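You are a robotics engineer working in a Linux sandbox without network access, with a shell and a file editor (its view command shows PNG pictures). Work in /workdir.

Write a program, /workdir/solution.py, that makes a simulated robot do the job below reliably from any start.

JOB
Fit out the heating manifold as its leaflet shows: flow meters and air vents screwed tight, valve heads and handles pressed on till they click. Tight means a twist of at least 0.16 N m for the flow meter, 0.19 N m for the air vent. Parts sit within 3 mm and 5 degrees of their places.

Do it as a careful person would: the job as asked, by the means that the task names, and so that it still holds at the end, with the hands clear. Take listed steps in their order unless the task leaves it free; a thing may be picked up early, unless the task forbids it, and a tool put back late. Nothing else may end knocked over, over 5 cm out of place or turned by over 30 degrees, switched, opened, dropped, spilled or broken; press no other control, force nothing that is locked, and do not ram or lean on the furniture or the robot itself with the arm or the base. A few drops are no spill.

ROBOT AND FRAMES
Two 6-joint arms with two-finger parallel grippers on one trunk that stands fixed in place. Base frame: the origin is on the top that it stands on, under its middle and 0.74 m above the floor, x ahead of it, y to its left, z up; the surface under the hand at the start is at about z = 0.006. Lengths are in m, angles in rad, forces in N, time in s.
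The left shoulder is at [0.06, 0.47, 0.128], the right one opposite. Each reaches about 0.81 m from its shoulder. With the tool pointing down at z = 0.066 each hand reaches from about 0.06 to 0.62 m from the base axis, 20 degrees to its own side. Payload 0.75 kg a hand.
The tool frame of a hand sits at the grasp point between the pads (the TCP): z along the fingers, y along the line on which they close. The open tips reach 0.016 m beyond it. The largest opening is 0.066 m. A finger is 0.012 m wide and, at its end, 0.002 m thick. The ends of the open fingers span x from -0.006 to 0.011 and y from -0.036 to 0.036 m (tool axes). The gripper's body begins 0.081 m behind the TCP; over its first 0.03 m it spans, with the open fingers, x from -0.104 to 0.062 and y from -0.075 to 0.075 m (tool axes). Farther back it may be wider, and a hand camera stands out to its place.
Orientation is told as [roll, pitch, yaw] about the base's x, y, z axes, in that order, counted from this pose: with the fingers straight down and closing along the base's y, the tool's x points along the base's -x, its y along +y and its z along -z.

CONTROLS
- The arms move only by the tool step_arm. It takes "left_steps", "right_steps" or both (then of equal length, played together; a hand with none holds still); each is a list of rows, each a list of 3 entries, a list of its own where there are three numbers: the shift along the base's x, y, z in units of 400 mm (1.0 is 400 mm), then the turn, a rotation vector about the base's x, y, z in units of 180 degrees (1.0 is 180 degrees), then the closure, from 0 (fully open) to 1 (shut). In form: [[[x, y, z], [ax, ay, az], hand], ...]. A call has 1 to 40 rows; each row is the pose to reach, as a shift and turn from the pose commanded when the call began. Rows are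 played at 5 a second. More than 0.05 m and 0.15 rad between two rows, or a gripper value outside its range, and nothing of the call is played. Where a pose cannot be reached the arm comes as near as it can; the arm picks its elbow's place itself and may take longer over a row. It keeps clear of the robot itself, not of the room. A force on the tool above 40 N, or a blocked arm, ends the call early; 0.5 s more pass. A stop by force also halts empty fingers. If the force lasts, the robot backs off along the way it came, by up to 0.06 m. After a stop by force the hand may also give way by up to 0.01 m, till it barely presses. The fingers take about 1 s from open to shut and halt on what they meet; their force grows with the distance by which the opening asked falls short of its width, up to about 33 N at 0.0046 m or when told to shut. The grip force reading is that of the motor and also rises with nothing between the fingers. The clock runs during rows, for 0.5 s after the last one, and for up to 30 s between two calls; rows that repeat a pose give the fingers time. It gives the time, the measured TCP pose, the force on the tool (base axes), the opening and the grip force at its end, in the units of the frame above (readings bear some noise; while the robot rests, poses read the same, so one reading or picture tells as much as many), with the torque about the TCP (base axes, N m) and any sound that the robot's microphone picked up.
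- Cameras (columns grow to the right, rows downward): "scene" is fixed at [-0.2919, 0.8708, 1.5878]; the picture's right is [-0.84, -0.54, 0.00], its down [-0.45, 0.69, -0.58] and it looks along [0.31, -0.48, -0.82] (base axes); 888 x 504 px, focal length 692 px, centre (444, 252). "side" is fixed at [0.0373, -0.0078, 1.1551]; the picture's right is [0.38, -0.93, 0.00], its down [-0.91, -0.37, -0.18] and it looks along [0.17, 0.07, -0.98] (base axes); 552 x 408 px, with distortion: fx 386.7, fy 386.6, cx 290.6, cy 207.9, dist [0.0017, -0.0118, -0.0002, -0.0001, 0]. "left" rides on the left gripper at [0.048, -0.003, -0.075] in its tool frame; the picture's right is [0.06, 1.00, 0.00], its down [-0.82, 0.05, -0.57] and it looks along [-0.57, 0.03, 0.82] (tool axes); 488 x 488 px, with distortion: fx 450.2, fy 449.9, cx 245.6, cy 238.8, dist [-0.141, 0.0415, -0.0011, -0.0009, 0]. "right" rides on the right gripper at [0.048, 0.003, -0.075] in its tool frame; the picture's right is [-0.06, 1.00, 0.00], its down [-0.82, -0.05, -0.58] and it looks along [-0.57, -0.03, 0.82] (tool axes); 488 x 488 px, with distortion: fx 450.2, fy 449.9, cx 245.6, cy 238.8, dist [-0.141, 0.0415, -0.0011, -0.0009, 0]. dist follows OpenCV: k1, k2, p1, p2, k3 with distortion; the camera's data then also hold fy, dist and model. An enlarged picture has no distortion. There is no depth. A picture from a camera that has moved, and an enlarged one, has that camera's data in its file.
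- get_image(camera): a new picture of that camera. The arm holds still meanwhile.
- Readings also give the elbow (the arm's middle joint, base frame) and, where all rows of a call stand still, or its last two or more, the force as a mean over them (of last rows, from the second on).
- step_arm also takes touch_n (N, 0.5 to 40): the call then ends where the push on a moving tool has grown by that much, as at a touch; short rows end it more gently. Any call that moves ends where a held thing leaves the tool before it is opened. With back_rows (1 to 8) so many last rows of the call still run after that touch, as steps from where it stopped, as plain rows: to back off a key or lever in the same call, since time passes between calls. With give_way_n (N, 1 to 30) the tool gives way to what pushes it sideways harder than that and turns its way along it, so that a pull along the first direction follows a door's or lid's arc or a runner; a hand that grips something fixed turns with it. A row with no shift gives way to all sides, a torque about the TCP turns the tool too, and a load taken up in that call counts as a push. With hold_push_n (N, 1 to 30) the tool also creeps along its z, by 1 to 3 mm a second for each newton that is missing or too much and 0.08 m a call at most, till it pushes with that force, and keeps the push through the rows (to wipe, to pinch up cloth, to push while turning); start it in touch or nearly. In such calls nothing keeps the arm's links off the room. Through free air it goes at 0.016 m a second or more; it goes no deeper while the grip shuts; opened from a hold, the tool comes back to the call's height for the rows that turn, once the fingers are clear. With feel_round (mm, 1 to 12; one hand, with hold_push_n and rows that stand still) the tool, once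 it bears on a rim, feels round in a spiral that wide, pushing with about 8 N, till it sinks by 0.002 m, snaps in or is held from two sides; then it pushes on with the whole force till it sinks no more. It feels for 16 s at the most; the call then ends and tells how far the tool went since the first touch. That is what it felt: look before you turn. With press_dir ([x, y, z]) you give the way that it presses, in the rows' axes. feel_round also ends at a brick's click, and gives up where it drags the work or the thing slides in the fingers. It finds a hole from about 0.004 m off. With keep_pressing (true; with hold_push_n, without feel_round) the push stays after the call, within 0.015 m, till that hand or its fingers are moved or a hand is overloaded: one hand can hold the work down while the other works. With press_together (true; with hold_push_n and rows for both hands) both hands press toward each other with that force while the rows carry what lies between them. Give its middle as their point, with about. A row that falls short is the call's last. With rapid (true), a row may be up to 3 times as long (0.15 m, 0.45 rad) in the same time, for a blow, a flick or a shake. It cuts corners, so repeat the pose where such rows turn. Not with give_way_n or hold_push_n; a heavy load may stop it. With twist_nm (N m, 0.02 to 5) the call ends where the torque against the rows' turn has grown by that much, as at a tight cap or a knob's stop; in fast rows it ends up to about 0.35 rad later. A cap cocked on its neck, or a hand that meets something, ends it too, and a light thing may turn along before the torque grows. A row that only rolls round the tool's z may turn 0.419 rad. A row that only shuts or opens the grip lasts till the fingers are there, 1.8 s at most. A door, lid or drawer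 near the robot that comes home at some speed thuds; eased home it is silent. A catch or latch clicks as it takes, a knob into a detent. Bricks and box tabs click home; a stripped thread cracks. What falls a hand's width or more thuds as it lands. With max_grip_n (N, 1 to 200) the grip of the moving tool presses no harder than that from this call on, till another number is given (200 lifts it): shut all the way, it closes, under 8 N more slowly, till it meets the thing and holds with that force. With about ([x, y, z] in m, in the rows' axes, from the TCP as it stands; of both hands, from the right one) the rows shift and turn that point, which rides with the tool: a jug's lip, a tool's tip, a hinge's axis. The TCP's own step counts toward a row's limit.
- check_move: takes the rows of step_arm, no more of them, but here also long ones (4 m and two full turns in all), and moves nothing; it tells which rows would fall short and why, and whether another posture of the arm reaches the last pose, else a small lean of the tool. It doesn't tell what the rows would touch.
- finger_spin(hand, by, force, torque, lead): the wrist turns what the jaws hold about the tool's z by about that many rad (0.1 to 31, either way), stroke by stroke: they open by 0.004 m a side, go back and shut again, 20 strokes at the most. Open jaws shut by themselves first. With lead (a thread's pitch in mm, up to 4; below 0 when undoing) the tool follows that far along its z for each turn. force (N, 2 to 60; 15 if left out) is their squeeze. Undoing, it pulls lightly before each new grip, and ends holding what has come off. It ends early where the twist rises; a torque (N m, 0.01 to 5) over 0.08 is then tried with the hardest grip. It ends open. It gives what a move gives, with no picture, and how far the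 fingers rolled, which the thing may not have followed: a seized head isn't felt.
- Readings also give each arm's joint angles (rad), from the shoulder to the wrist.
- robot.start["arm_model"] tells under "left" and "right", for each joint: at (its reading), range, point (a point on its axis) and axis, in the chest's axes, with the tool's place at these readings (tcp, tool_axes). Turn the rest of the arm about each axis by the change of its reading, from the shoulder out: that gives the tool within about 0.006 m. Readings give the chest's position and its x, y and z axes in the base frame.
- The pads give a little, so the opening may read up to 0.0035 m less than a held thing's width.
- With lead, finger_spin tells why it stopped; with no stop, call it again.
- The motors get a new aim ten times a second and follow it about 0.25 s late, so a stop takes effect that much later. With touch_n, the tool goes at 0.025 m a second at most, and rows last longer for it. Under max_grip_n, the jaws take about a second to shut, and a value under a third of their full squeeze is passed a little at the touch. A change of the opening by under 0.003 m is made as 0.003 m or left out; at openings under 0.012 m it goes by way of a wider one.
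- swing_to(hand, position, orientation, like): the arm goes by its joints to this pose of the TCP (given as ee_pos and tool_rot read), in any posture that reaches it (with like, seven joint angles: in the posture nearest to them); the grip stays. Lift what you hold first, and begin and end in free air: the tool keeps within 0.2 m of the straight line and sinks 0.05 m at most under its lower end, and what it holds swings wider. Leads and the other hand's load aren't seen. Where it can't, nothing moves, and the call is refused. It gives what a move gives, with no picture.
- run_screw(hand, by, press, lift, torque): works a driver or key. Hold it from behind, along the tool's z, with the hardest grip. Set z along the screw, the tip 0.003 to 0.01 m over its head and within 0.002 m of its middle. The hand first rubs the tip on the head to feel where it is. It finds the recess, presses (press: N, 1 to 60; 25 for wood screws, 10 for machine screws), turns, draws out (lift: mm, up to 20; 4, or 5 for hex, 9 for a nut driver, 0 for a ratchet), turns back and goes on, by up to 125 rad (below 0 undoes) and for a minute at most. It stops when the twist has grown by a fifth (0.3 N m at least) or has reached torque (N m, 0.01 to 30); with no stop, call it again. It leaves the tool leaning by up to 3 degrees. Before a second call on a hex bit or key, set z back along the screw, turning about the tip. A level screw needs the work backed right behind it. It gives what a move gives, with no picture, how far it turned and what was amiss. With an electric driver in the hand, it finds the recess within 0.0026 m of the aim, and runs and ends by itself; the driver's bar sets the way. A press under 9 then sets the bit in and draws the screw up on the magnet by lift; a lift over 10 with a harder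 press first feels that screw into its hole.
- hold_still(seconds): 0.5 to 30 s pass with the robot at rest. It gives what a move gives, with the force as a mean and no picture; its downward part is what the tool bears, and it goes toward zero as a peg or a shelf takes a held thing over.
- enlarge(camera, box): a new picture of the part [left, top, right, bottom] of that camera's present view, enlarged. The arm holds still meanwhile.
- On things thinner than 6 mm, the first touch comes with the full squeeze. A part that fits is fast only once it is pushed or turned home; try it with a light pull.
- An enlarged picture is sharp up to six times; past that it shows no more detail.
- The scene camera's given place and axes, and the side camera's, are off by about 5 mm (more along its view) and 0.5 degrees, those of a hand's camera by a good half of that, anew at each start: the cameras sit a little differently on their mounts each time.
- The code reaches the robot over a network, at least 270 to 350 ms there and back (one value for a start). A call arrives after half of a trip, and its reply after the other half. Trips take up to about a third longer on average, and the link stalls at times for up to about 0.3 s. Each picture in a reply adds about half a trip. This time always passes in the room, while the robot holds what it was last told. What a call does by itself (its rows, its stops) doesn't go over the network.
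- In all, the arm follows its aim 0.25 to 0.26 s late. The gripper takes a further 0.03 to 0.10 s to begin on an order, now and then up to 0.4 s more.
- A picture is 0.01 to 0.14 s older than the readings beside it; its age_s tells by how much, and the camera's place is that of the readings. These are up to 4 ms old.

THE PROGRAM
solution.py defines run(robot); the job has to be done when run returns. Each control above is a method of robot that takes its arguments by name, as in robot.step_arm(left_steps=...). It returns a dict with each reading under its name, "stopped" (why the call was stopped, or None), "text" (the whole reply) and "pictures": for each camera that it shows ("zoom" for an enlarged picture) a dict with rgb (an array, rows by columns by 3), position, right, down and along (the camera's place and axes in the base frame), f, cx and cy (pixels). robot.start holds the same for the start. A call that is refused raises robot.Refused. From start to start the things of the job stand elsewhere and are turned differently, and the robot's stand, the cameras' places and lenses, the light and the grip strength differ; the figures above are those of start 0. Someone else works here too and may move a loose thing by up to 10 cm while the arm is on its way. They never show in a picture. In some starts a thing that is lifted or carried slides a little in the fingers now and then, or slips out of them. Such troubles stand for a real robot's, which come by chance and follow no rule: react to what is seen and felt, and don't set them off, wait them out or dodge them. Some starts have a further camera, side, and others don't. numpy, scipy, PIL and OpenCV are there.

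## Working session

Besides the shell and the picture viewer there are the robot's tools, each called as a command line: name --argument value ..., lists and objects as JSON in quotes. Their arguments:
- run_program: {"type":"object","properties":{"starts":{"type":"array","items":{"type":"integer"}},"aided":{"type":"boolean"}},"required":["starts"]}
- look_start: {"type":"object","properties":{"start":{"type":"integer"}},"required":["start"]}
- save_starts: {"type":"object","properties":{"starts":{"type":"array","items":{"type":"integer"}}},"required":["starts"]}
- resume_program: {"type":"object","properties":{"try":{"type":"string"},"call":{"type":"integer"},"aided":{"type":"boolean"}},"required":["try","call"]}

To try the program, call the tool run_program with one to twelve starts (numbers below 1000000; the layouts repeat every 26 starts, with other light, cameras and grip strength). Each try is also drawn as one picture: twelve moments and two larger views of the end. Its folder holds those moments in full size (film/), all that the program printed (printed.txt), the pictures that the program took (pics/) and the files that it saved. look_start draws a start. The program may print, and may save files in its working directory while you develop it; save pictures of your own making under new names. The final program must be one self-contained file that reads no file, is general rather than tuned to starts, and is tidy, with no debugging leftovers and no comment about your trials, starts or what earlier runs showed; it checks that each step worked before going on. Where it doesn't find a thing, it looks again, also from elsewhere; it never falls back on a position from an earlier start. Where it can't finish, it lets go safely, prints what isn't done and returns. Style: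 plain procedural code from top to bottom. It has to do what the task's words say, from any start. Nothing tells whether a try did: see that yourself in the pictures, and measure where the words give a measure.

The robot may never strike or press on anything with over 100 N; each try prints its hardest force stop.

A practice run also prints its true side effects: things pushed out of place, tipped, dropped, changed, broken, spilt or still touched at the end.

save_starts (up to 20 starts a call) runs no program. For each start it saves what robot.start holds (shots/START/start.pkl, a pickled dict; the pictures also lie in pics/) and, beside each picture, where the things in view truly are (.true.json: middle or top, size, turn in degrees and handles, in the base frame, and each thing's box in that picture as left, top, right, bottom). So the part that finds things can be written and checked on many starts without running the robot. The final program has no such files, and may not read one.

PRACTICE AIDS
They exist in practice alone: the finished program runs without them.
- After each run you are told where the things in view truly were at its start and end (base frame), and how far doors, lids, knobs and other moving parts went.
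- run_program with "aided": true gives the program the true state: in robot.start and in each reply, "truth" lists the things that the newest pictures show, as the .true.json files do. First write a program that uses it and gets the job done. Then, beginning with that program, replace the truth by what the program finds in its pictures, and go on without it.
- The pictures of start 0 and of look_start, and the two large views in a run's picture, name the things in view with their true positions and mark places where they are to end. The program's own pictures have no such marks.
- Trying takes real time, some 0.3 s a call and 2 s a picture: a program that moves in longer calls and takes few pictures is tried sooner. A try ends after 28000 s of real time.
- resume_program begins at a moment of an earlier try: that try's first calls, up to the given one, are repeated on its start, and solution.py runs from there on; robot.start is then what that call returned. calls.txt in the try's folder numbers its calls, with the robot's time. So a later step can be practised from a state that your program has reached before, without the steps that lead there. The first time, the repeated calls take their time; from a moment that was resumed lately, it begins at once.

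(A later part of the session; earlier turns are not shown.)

View /workdir/runs/004_start1/pics/003_zoom.png

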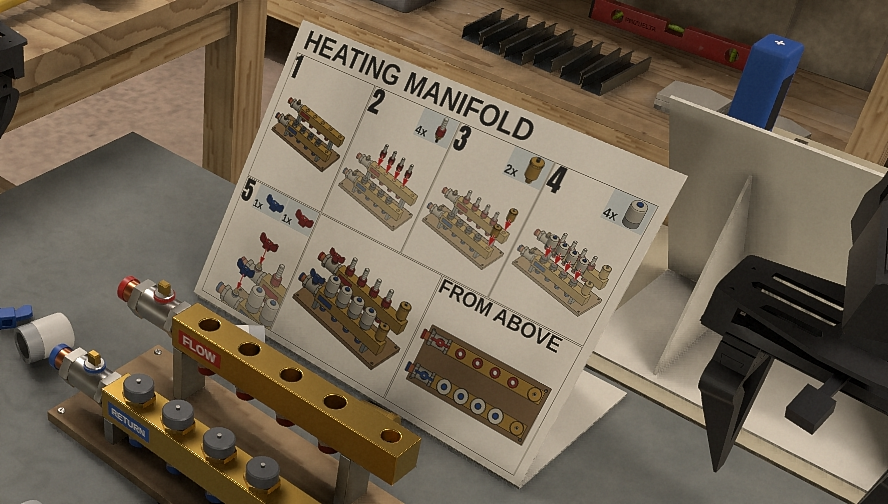

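View /workdir/runs/004_start1/pics/004_zoom.png

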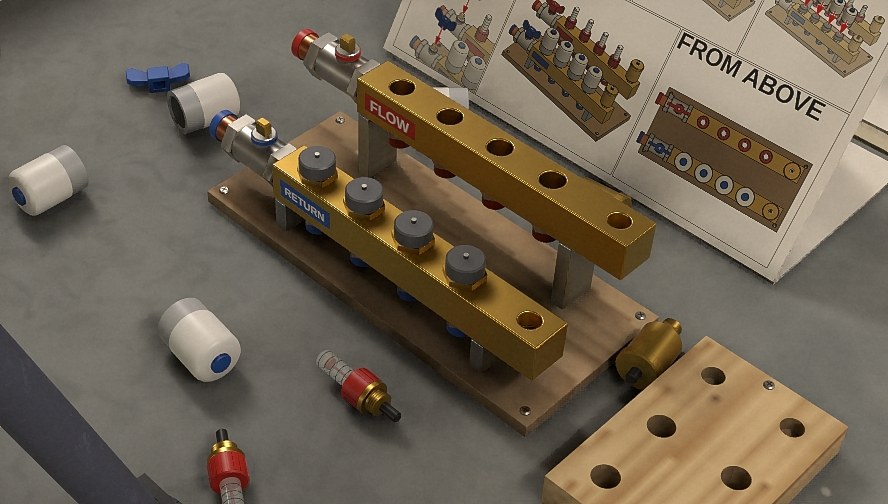

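View /workdir/runs/004_start1/pics/005_zoom.png

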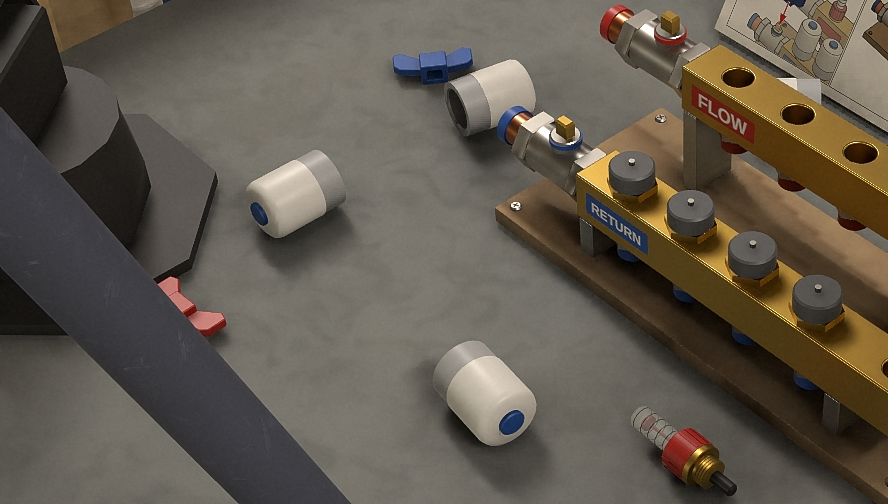

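```bash
cd /workdir; mkdir -p dev; cat > dev/kin.py <<'E'
import numpy as np
from scipy.spatial.transform import Rotation as Rot
R0=np.diag([-1.,1,-1])
def rv(v): return Rot.from_rotvec(v).as_matrix()
def lg(R): return Rot.from_matrix(R).as_rotvec()
def T(R,p):
    M=np.eye(4); M[:3,:3]=R; M[:3,3]=p; return M
def inv(M): return T(M[:3,:3].T,-M[:3,:3].T@M[:3,3])
def rpy2R(r): return Rot.from_euler('xyz',r).as_matrix()@R0
def R2rpy(R): return Rot.from_matrix(R@R0.T).as_euler('xyz')
def Rx(a): return rv([a,0,0])
def Ry(a): return rv([0,a,0])
def Rz(a): return rv([0,0,a])
def pose(r,h): return T(rpy2R(r[h+'_tool_rot']),r[h+'_ee_pos'])
def joints(r,h): return np.array(r[h+'_joint angles'])[[0,1,3,4,5,6]]
LIM=np.array([[-3.05433,3.05433],[-1.81514,1.22173],[0.03491,3.10669],[-3.05433,3.05433],[-1.8326,2.19911],[-3.05433,3.05433]])
SG={'left':-1.,'right':1.}
LU=np.hypot(0.3,0.05955); AU=np.arctan2(0.05955,0.3); LF=0.3; LT=0.1997
def shoulder(h): return np.array([0.06,-0.47*SG[h],0.128])
def fk(q,h,full=False):
    s=SG[h]; A=Rz(s*q[0]); S=shoulder(h)
    E=S+A@Ry(q[1]+AU)@[0,0,LU]
    F=A@Ry(q[1]+q[2]); W=E+F@[0,0,LF]
    G=F@Rz(s*q[3]); H=G@Ry(q[4]); R=H@Rz(s*q[5])
    M=T(R,W+R[:,2]*LT)
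    if full: return M,[S,S,E,W,W,W],[np.array([0,0,s]),A[:,1],A[:,1],s*F[:,2],G[:,1],s*R[:,2]]
    return M
def wrap(a): return (a+np.pi)%(2*np.pi)-np.pi
def ik(M,h):
    s=SG[h]; R=M[:3,:3]; W=M[:3,3]-R[:,2]*LT-shoulder(h)
    head=np.arctan2(W[1],W[0]); r=np.hypot(W[0],W[1]); d=np.hypot(r,W[2])
    c=(d*d-LU*LU-LF*LF)/(2*LU*LF)
    if abs(c)>1: return []
    e=np.arccos(c); a=np.arctan2(r,W[2])-np.arctan2(LF*np.sin(e),LU+LF*c)
    q2=a-AU; q3=e+AU
    N=(Rz(head)@Ry(q2+q3)).T@R
    out=[]
    b=np.arccos(np.clip(N[2,2],-1,1)); a4=np.arctan2(N[1,2],N[0,2]); a6=np.arctan2(N[2,1],-N[2,0])
    for q4,q5,q6 in ((a4,b,a6),(a4+np.pi,-b,a6+np.pi)):
        q=np.array([s*head,q2,q3,s*wrap(q4),q5,s*wrap(q6)])
        if np.all(q>=LIM[:,0]) and np.all(q<=LIM[:,1]): out.append(q)
    return out
def proj(p,X):
    d=np.asarray(X)-p['position']; z=d@p['along']; x=d@p['right']/z; y=d@p['down']/z
    if 'dist' in p:
        k1,k2,p1,p2,k3=p['dist']; r2=x*x+y*y; s=1+k1*r2+k2*r2*r2
        x,y=x*s+2*p1*x*y+p2*(r2+2*x*x), y*s+p1*(r2+2*y*y)+2*p2*x*y
    return np.stack([p['cx']+p['f']*x,p['cy']+p.get('fy',p['f'])*y],-1)
E
cat > tmp/t.py <<'E'
import sys; sys.path.insert(0,'/workdir/dev')
from kin import *
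import pickle
np.set_printoptions(precision=4,suppress=True)
for s in (0,1,2,20):
    d=pickle.load(open(f'shots/{s}/start.pkl','rb'))
    for h in ('left','right'):
        M=pose(d,h); q=joints(d,h); F=fk(q,h)
        print(F[:3,3]-M[:3,3], lg(F[:3,:3]@M[:3,:3].T), ik(M,h)[0]-q)
        p=d['pictures'][h]; C=inv(M)@T(np.array([p['right'],p['down'],p['along']]).T,p['position']); print('   ',C[:3].ravel(),p['f'],p['cx'],p['cy'],p.get('dist'),p['rgb'].shape)
E
python3 tmp/t.py
```

```text
[0. 0. 0.] [-0.0004  0.0012 -0.0019] [ 0.0007 -0.0003  0.0004 -0.0011 -0.0006  0.0024]
    [ 0.0606 -0.8184 -0.5715  0.0477  0.9981  0.0498  0.0346 -0.0023  0.0002
 -0.5725  0.8199 -0.0751] 450.2 245.6 238.8 [-0.141   0.0415 -0.0011 -0.0009  0.    ] (488, 488, 3)
[-0.0001 -0.0001  0.0002] [0.001  0.0004 0.0005] [ 0.0003  0.001  -0.0009 -0.001   0.0005  0.0005]
    [-0.0595 -0.8178 -0.5723  0.0478  0.9982 -0.0486 -0.0345  0.0028  0.0004
 -0.5735  0.8193 -0.0749] 450.2 245.6 238.8 [-0.141   0.0415 -0.0011 -0.0009  0.    ] (488, 488, 3)
[ 0.0002 -0.0001 -0.0005] [ 0.0006  0.0027 -0.0002] [ 0.001  -0.0019  0.0009 -0.0017 -0.0011  0.0009]
    [ 0.0575 -0.818  -0.5723  0.0467  0.9983  0.0486  0.031  -0.0032  0.0024
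 -0.573   0.8195 -0.0752] 450.2 245.6 238.8 [-0.141   0.0415 -0.0011 -0.0009  0.    ] (488, 488, 3)
[-0.0002 -0.0004 -0.    ] [0.001  0.0003 0.0019] [ 0.0006  0.0021 -0.0032 -0.0008  0.0016  0.0024]
    [-0.0608 -0.8175 -0.5729  0.0475  0.9982 -0.0495 -0.0352  0.0027  0.0004
 -0.5739  0.819  -0.0749] 450.2 245.6 238.8 [-0.141   0.0415 -0.0011 -0.0009  0.    ] (488, 488, 3)
[ 0.     -0.0001  0.    ] [ 0.001  -0.0002 -0.0009] [-0.0006 -0.0004  0.0005  0.0009 -0.0004  0.0004]
    [ 0.0597 -0.8167 -0.574   0.0481  0.9982  0.0481  0.0355 -0.0039 -0.0015
 -0.5752  0.8181 -0.075 ] 450.2 245.6 238.8 [-0.141   0.0415 -0.0011 -0.0009  0.    ] (488, 488, 3)
[ 0.0002  0.     -0.0001] [0.     0.0014 0.    ] [ 0.     -0.0015  0.001   0.     -0.001   0.    ]
    [-0.0601 -0.8177 -0.5726  0.0474  0.9982 -0.0493 -0.0344  0.0028 -0.0001
 -0.5735  0.8191 -0.0751] 450.2 245.6 238.8 [-0.141   0.0415 -0.0011 -0.0009  0.    ] (488, 488, 3)
[ 0.     -0.0001  0.0005] [-0.0002 -0.0008  0.    ] [-0.0003  0.0002  0.0015 -0.0001 -0.0009 -0.0004]
    [ 0.0578 -0.8157 -0.5756  0.0483  0.9983  0.0465  0.0342 -0.0039 -0.0011
 -0.5766  0.817  -0.075 ] 450.2 245.6 238.8 [-0.141   0.0415 -0.0011 -0.0009  0.    ] (488, 488, 3)
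[ 0.     -0.0005 -0.0001] [ 0.0002  0.001  -0.0002] [ 0.001   0.005  -0.0096 -0.0011  0.0044  0.0003]
    [-0.0615 -0.8159 -0.5749  0.0482  0.9981 -0.0509 -0.0344  0.0029 -0.0011
 -0.5759  0.8175 -0.0746] 450.2 245.6 238.8 [-0.141   0.0415 -0.0011 -0.0009  0.    ] (488, 488, 3)
```

```bash
cd /workdir; cat > dev/mot.py <<'E'
import numpy as np, pickle
from kin import *
np.set_printoptions(precision=4,suppress=True,linewidth=200)
class Dev:
    def __init__(s,robot):
        s.r=robot; s.last=robot.start; s.cmd={h:pose(robot.start,h) for h in SG}; s.grip={h:0. for h in SG}; s.log=[]; s.n=0
    def call(s,name,**k):
        s.n+=1
        r=getattr(s.r,name)(**k)
        if 'left_ee_pos' in r: s.last=r
        e={a:b for a,b in r.items() if a!='pictures'}
        e['pictures']={c:{a:b for a,b in p.items() if a!='rgb'} for c,p in r.get('pictures',{}).items()}
        s.log.append(dict(n=s.n,name=name,args=k,reply=e,state={a:b for a,b in s.last.items() if a not in('pictures','text','truth')},cmd=dict(s.cmd)))
        return r
    def save(s): pickle.dump(s.log,open('log.pkl','wb'))
    def path(s,h,M,v=0.04,w=0.14,joint=False):
        A=s.cmd[h]
        if joint:
            qn=joints(s.last,h)
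            qa=min(ik(A,h) or [qn],key=lambda q:np.abs(q-qn).sum()); qb=min(ik(M,h),key=lambda q:np.abs(q-qa).sum())
            n=1
            while True:
                P=[A]+[fk(qa+(qb-qa)*(i+1)/n,h) for i in range(n)]
                if all(np.linalg.norm(b[:3,3]-a[:3,3])<=v and np.linalg.norm(lg(b[:3,:3]@a[:3,:3].T))<=w for a,b in zip(P,P[1:])): return P[1:]
                n+=1
        r=lg(M[:3,:3]@A[:3,:3].T); d=M[:3,3]-A[:3,3]
        n=int(max(np.ceil(np.linalg.norm(d)/v),np.ceil(np.linalg.norm(r)/w),1))
        return [T(rv(r*(i+1)/n)@A[:3,:3],A[:3,3]+d*(i+1)/n) for i in range(n)]
    def play(s,h,P,grip=None,**k):
        if grip is not None: s.grip[h]=grip
        for i in range(0,len(P),40):
            A=s.cmd[h]; Q=P[i:i+40]
            rows=[[((M[:3,3]-A[:3,3])/0.4).tolist(),(lg(M[:3,:3]@A[:3,:3].T)/np.pi).tolist(),float(s.grip[h])] for M in Q]
            s.cmd[h]=Q[-1]
            r=s.call('step_arm',**{h+'_steps':rows},**k)
            if r['stopped']:
                print('  STOPPED',r['stopped']); s.cmd[h]=pose(r,h); break
        return r
    def mv(s,h,M,grip=None,v=0.04,w=0.14,joint=False,rest=0,**k):
        return s.play(h,s.path(h,M,v,w,joint)+[M]*rest,grip,**k)
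    def g(s,h,grip,**k): return s.play(h,[s.cmd[h]],grip,**k)
    def swing(s,h,M,**k):
        s.cmd[h]=M
        return s.call('swing_to',hand=h,position=M[:3,3].tolist(),orientation=R2rpy(M[:3,:3]).tolist(),**k)
    def pic(s,c,box=None):
        if box is None: return s.call('get_image',camera=c)['pictures'][c]
        return s.call('enlarge',camera=c,box=[int(b) for b in box])['pictures']['zoom']
    def show(s,h,tag=''):
        r=s.last; M=pose(r,h); C=s.cmd[h]
        extra={k:v for k,v in r.items() if k not in s.r.start and 'joints allow' not in k and k not in('truth','pictures')}
        print(f"[{s.n}] {tag} t={r['t']} p={M[:3,3]} dp={np.round((M[:3,3]-C[:3,3])*1000,1)} dr={np.round(np.degrees(lg(M[:3,:3]@C[:3,:3].T)),1)} F={r[h+'_wrist_force']} Tq={r[h+'_ft_torque']} w={r[h+'_grip_width']} ff={r[h+'_finger_force']}",extra if extra else '')
def down(p,yaw=0,pitch=0,roll=0): return T(Rz(yaw)@Ry(pitch)@Rx(roll)@R0,p)
E
cat > solution.py <<'E'
import sys; sys.path.insert(0,'/workdir/dev')
from mot import *
def run(robot):
    D=Dev(robot)
    D.swing('left',down([0.25,0.40,0.28])); D.show('left','swing')
    D.swing('right',down([0.28,-0.42,0.28])); D.show('right','swing')
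    for box in ([500,50,600,130],[580,80,690,160],[450,110,560,190],[530,150,660,260],[390,150,520,240],[450,190,580,280],[440,230,570,330],[520,270,660,390],[410,270,500,330],[340,165,420,210],[350,260,420,310]):
        D.pic('scene',box)
    D.pic('side')
    for p in ([0.30,0.25,0.2],[0.28,0.15,0.2],[0.28,0.05,0.2],[0.15,0.05,0.08],[0.1,0.14,0.09]):
        D.mv('left',down(p)); D.show('left'); D.pic('left')
    D.mv('left',down([0.25,0.40,0.28]))
    D.save()
E
```

```text
(no output)
```

run_program --starts '[1]'

```text
start 1: the program ran to its end; ended at 22 s after 25 calls; force stops 0; side effects: none; picture: runs/005_start1/film.png
truly, at the start (base frame, m): flow meter middle [0.177, -0.243, 0.013], turned -125.0 degrees; flow meter middle [0.212, 0.035, 0.013], turned 89.0 degrees; flow meter middle [0.096, 0.04, 0.013], turned -123.0 degrees; flow meter middle [0.314, -0.262, 0.013], turned -125.0 degrees; air vent middle [0.384, -0.089, 0.016], turned -72.0 degrees; air vent middle [0.479, 0.039, 0.017], turned 170.0 degrees; valve head middle [0.156, 0.14, 0.02], turned 83.0 degrees; valve head middle [0.47, 0.206, 0.02], turned -44.0 degrees; valve head middle [0.179, 0.361, 0.02], turned -1.0 degrees; valve head middle [0.338, 0.351, 0.02], turned 167.0 degrees; valve handle middle [0.075, 0.333, 0.008], turned 93.0 degrees; valve handle middle [0.34, 0.421, 0.008], turned 146.0 degrees; cover screw middle [0.215, -0.355, 0.016], turned -90.0 degrees; manifold leaflet middle [0.614, 0.105, 0.133], turned -90.0 degrees; cover screw middle [0.215, -0.395, 0.016], turned -90.0 degrees; consumer unit cover middle [0.355, -0.43, 0.013], turned -90.0 degrees
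truly, at the end (base frame, m): flow meter middle [0.177, -0.243, 0.013], turned -125.0 degrees; flow meter middle [0.212, 0.035, 0.013], turned 89.0 degrees; flow meter middle [0.096, 0.04, 0.013], turned -123.0 degrees; flow meter middle [0.314, -0.262, 0.013], turned -125.0 degrees; air vent middle [0.384, -0.089, 0.016], turned -72.0 degrees; air vent middle [0.479, 0.039, 0.017], turned 170.0 degrees; valve head middle [0.156, 0.14, 0.02], turned 83.0 degrees; valve head middle [0.47, 0.206, 0.02], turned -44.0 degrees; valve head middle [0.179, 0.361, 0.02], turned -1.0 degrees; valve head middle [0.338, 0.351, 0.02], turned 167.0 degrees; valve handle middle [0.075, 0.333, 0.008], turned 93.0 degrees; valve handle middle [0.34, 0.421, 0.008], turned 146.0 degrees; cover screw middle [0.215, -0.395, 0.016], turned -90.0 degrees; cable grommet middle [0.21, -0.48, 0.023], turned -90.0 degrees; cover screw middle [0.215, -0.355, 0.016], turned -90.0 degrees; consumer unit cover middle [0.355, -0.43, 0.013], turned -90.0 degrees
[1] swing t=1.6 p=[0.2519 0.3984 0.278 ] dp=[ 1.9 -1.6 -2. ] dr=[ 0.4  0.6 -0.1] F=[1.7, -1.3, 2.3] Tq=[-0.03, -0.07, 0.06] w=0.066 ff=0.0 
[2] swing t=3.4 p=[ 0.2818 -0.418   0.2769] dp=[ 1.8  2.  -3.1] dr=[-0.3  0.7  0. ] F=[3.6, 1.3, 1.1] Tq=[0.0, 0.06, -0.08] w=0.066 ff=0.1 
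[15]  t=10.9 p=[0.2956 0.2551 0.1928] dp=[-4.4  5.1 -7.2] dr=[ 1.   1.1 -0.1] F=[-2.6, 3.4, -2.2] Tq=[0.1, 0.02, -0.07] w=0.066 ff=0.1 
[17]  t=12.8 p=[0.2766 0.1531 0.1924] dp=[-3.4  3.1 -7.6] dr=[ 1.   0.8 -0.2] F=[-2.8, 4.8, -2.6] Tq=[-0.04, -0.09, -0.04] w=0.066 ff=0.1 
[19]  t=14.6 p=[0.2788 0.0531 0.1904] dp=[-1.2  3.1 -9.6] dr=[ 1.2  0.7 -0.1] F=[-3.0, 7.1, -2.4] Tq=[-0.03, 0.0, -0.06] w=0.066 ff=0.2 
[21]  t=16.9 p=[0.1591 0.0509 0.0759] dp=[ 9.1  0.9 -4.1] dr=[ 1.5  0.5 -0.1] F=[1.7, -5.7, 0.6] Tq=[0.0, 0.03, -0.05] w=0.066 ff=0.0 {'left hand out of reach, approached as far as the arm can': "row 5 (row 5: the arm would meet the robot's body; short by 0.012 m and 0.0 rad)"}
[23]  t=18.4 p=[0.1591 0.051  0.0756] dp=[ 59.1 -89.  -14.4] dr=[ 1.5  0.5 -0.1] F=[0.6, -4.4, -0.1] Tq=[0.01, 0.03, -0.04] w=0.066 ff=0.1 {'left hand out of reach, approached as far as the arm can': "row 1 (row 1: the arm would meet the robot's body; short by 0.036 m and 0.0 rad)"}
```

```bash
cd /workdir; cat > dev/sheet.py <<'E'
import sys,cv2,numpy as np,glob,os
# usage: sheet.py out cols height files...
out,cols,H=sys.argv[1],int(sys.argv[2]),int(sys.argv[3])
ims=[]
for f in sys.argv[4:]:
    im=cv2.imread(f); s=H/im.shape[0]; im=cv2.resize(im,None,fx=s,fy=s,interpolation=cv2.INTER_AREA if s<1 else cv2.INTER_CUBIC)
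    cv2.putText(im,os.path.basename(f)[:-4],(4,14),0,0.45,(0,255,255),1); ims.append(im)
W=max(i.shape[1] for i in ims)
ims=[np.pad(i[:H],((0,H-i[:H].shape[0]),(0,W-i.shape[1]),(0,0))) for i in ims]
while len(ims)%cols: ims.append(np.zeros_like(ims[0]))
cv2.imwrite(out,np.vstack([np.hstack(ims[i:i+cols]) for i in range(0,len(ims),cols)]))
E
P=runs/005_start1/pics; ls $P | grep png | tr '\n' ' '; python3 dev/sheet.py tmp/a.png 2 504 $P/00[3-6]_zoom.png;  python3 dev/sheet.py tmp/b.png 2 504 $P/00[7-9]_zoom.png $P/01[0-3]_zoom.png; python3 dev/sheet.py tmp/c.png 3 488 $P/0[12]*_left.png $P/014*png
```

```text
000_left.png 000_right.png 000_scene.png 000_side.png 003_zoom.png 004_zoom.png 005_zoom.png 006_zoom.png 008_zoom.png 009_zoom.png 010_zoom.png 011_zoom.png 012_zoom.png 013_zoom.png 014_zoom.png 015_side.png 018_left.png 020_left.png 022_left.png 025_left.png 027_left.png 
```

View /workdir/tmp/a.png

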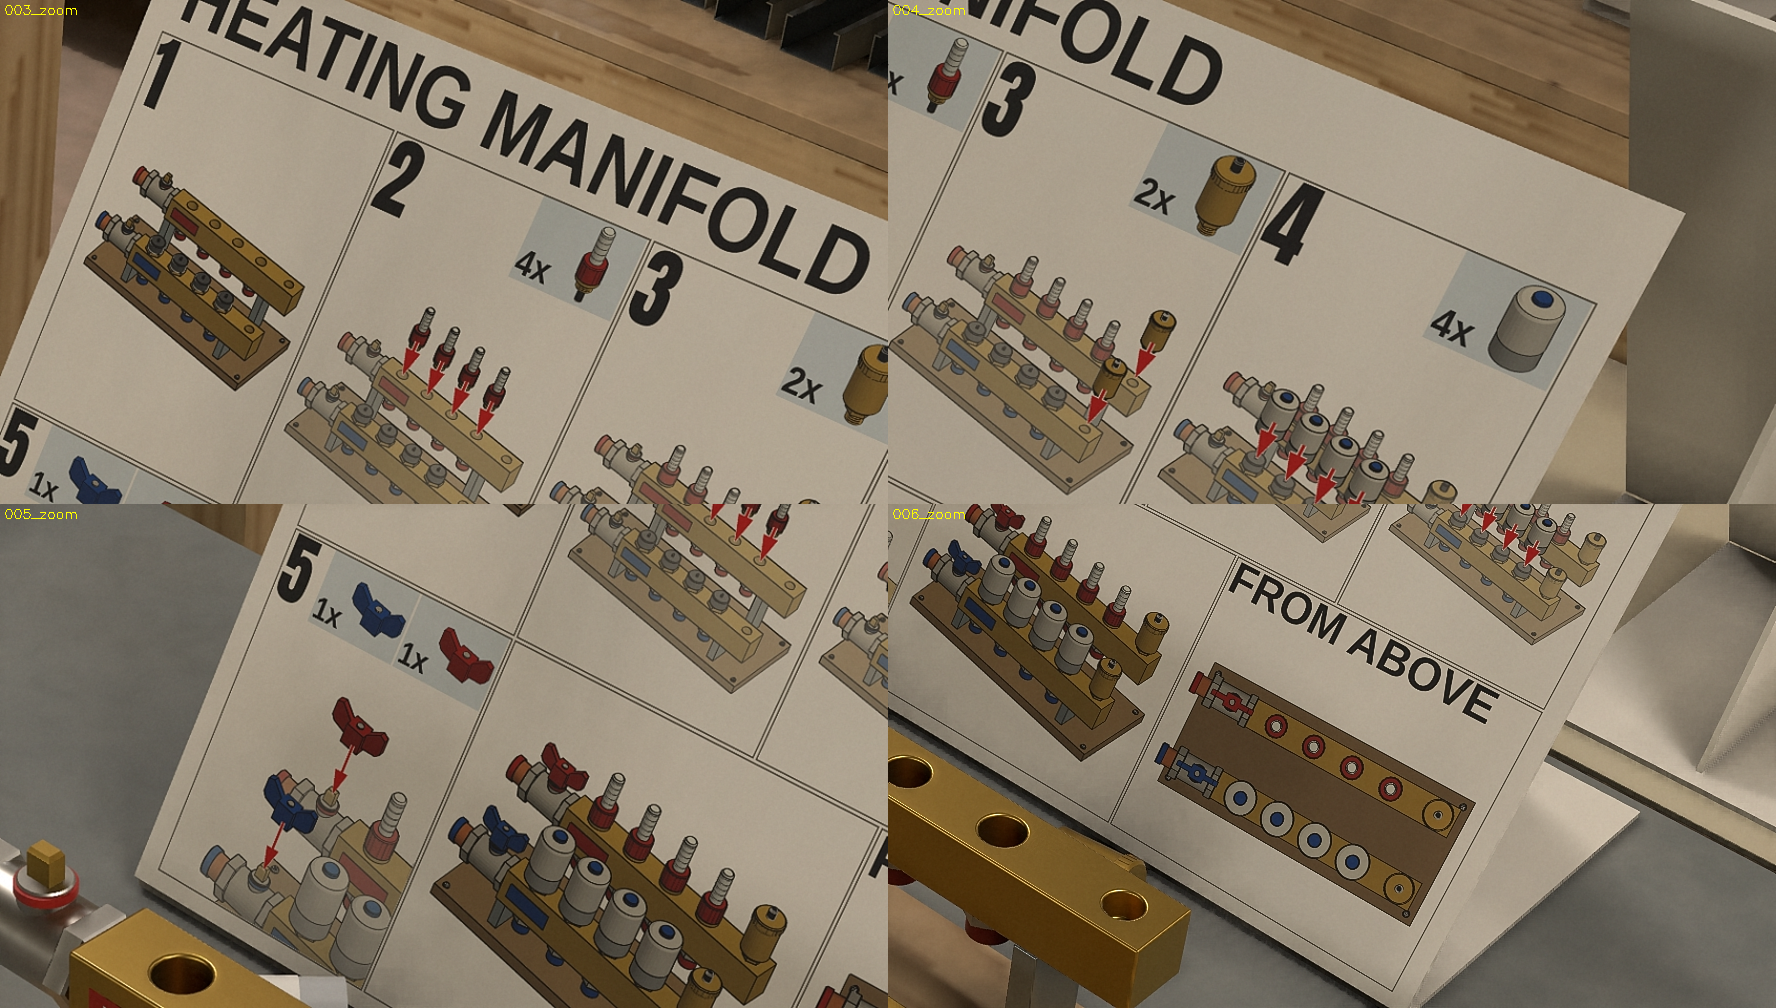

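View /workdir/tmp/b.png

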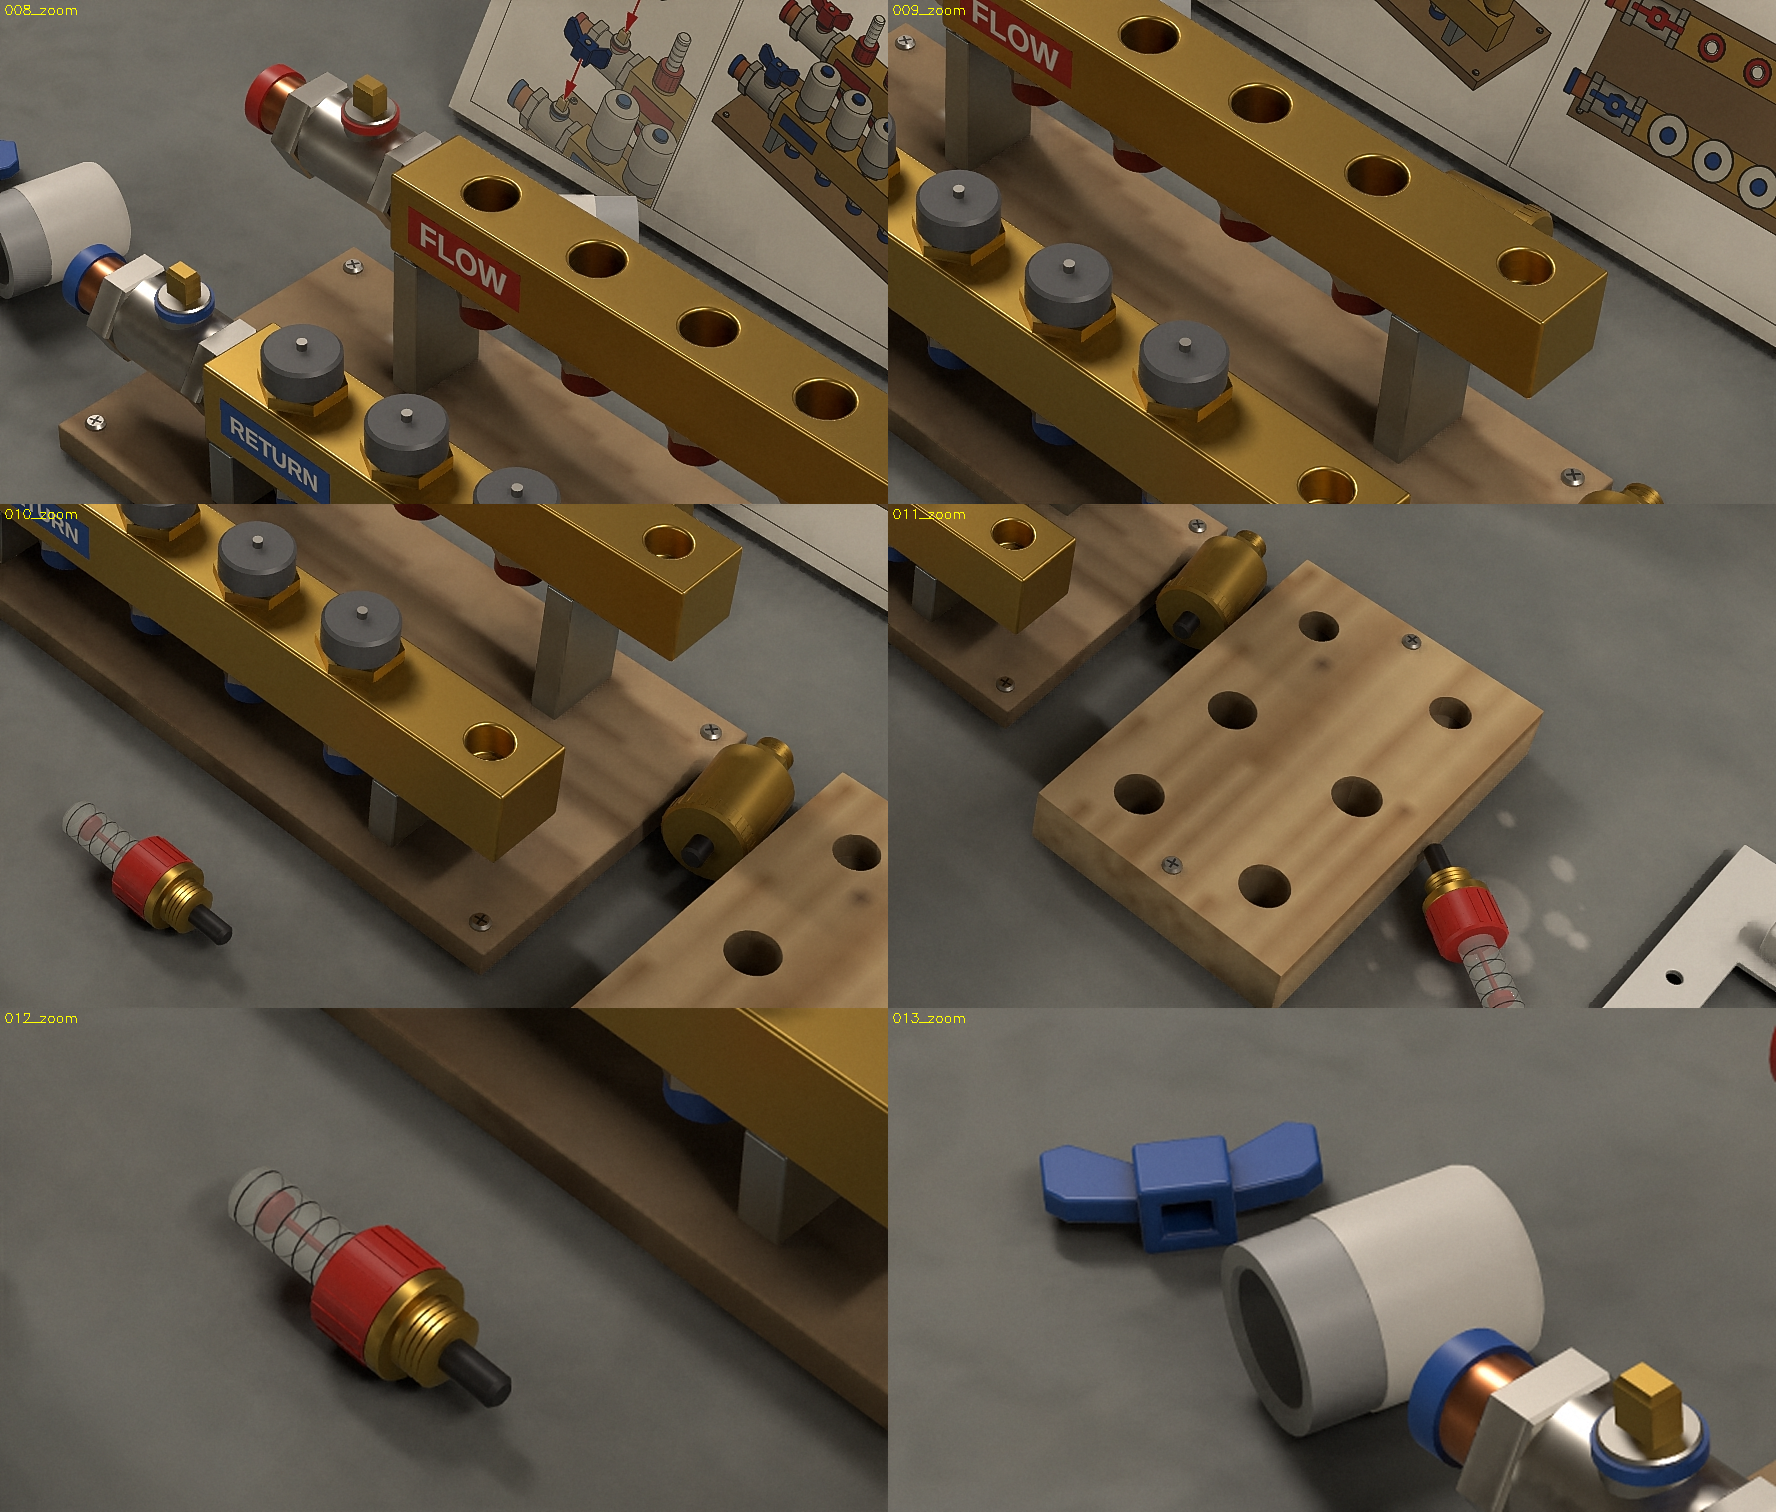

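View /workdir/tmp/c.png

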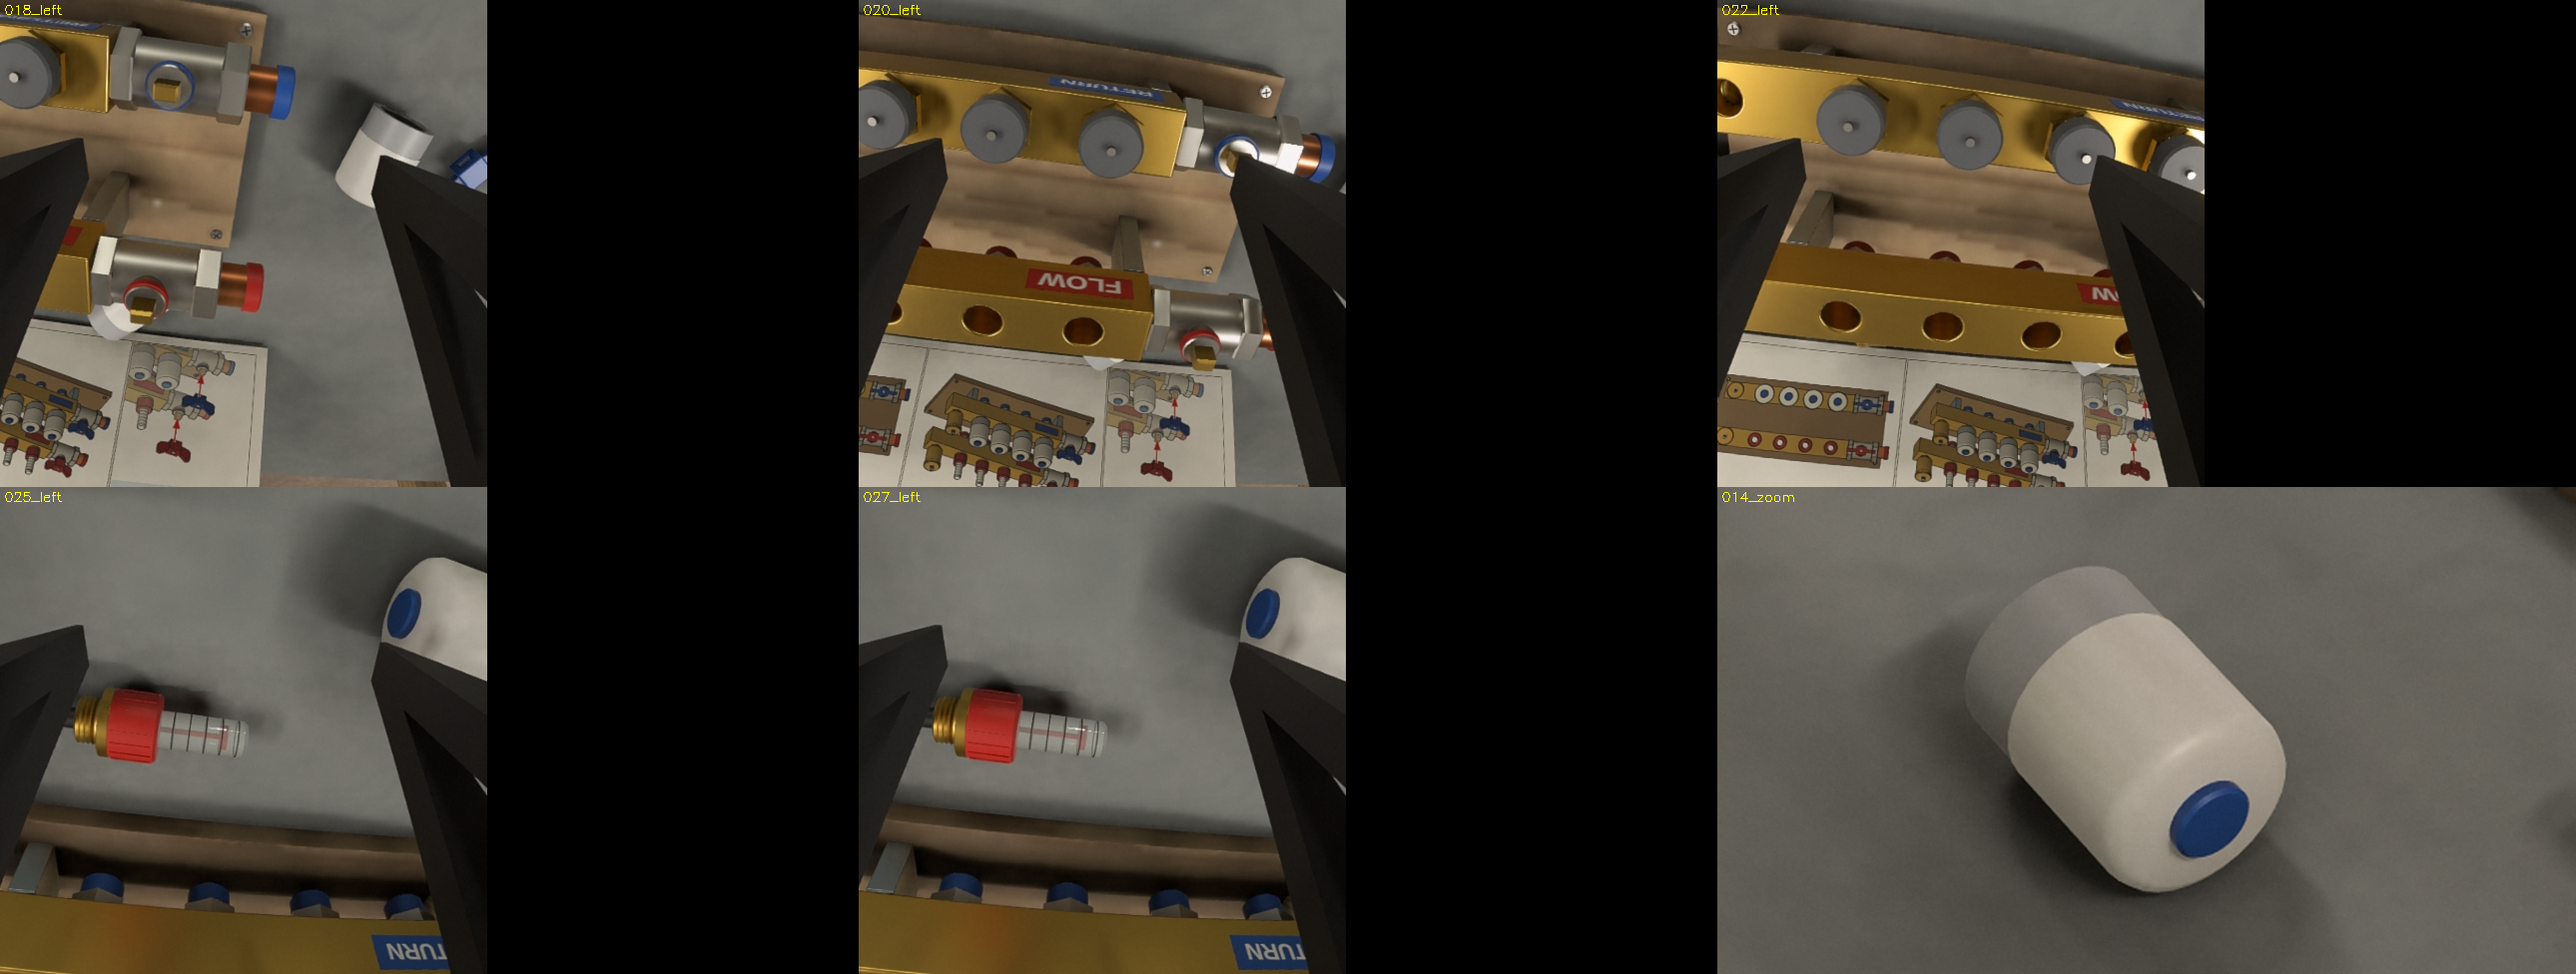

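```bash
cd /workdir; python3 - <<'E'
import cv2,numpy as np
ims=[]
for g in range(8,26,4):
    im=cv2.imread(f'tmp/ortho_{g}.png')
    for i in range(0,im.shape[0],400):
        s=g+i//400
        ims.append(im[i:i+400,:600] if s in (10,13,17,18,23,25,19,22) else im[i:i+400,600:])
cv2.imwrite('tmp/a.png',np.vstack([np.hstack(ims[i:i+3]) for i in range(0,9,3)]))
cv2.imwrite('tmp/b.png',np.vstack([np.hstack(ims[i:i+3]) for i in range(9,18,3)]))
E
```

```text
(no output)
```

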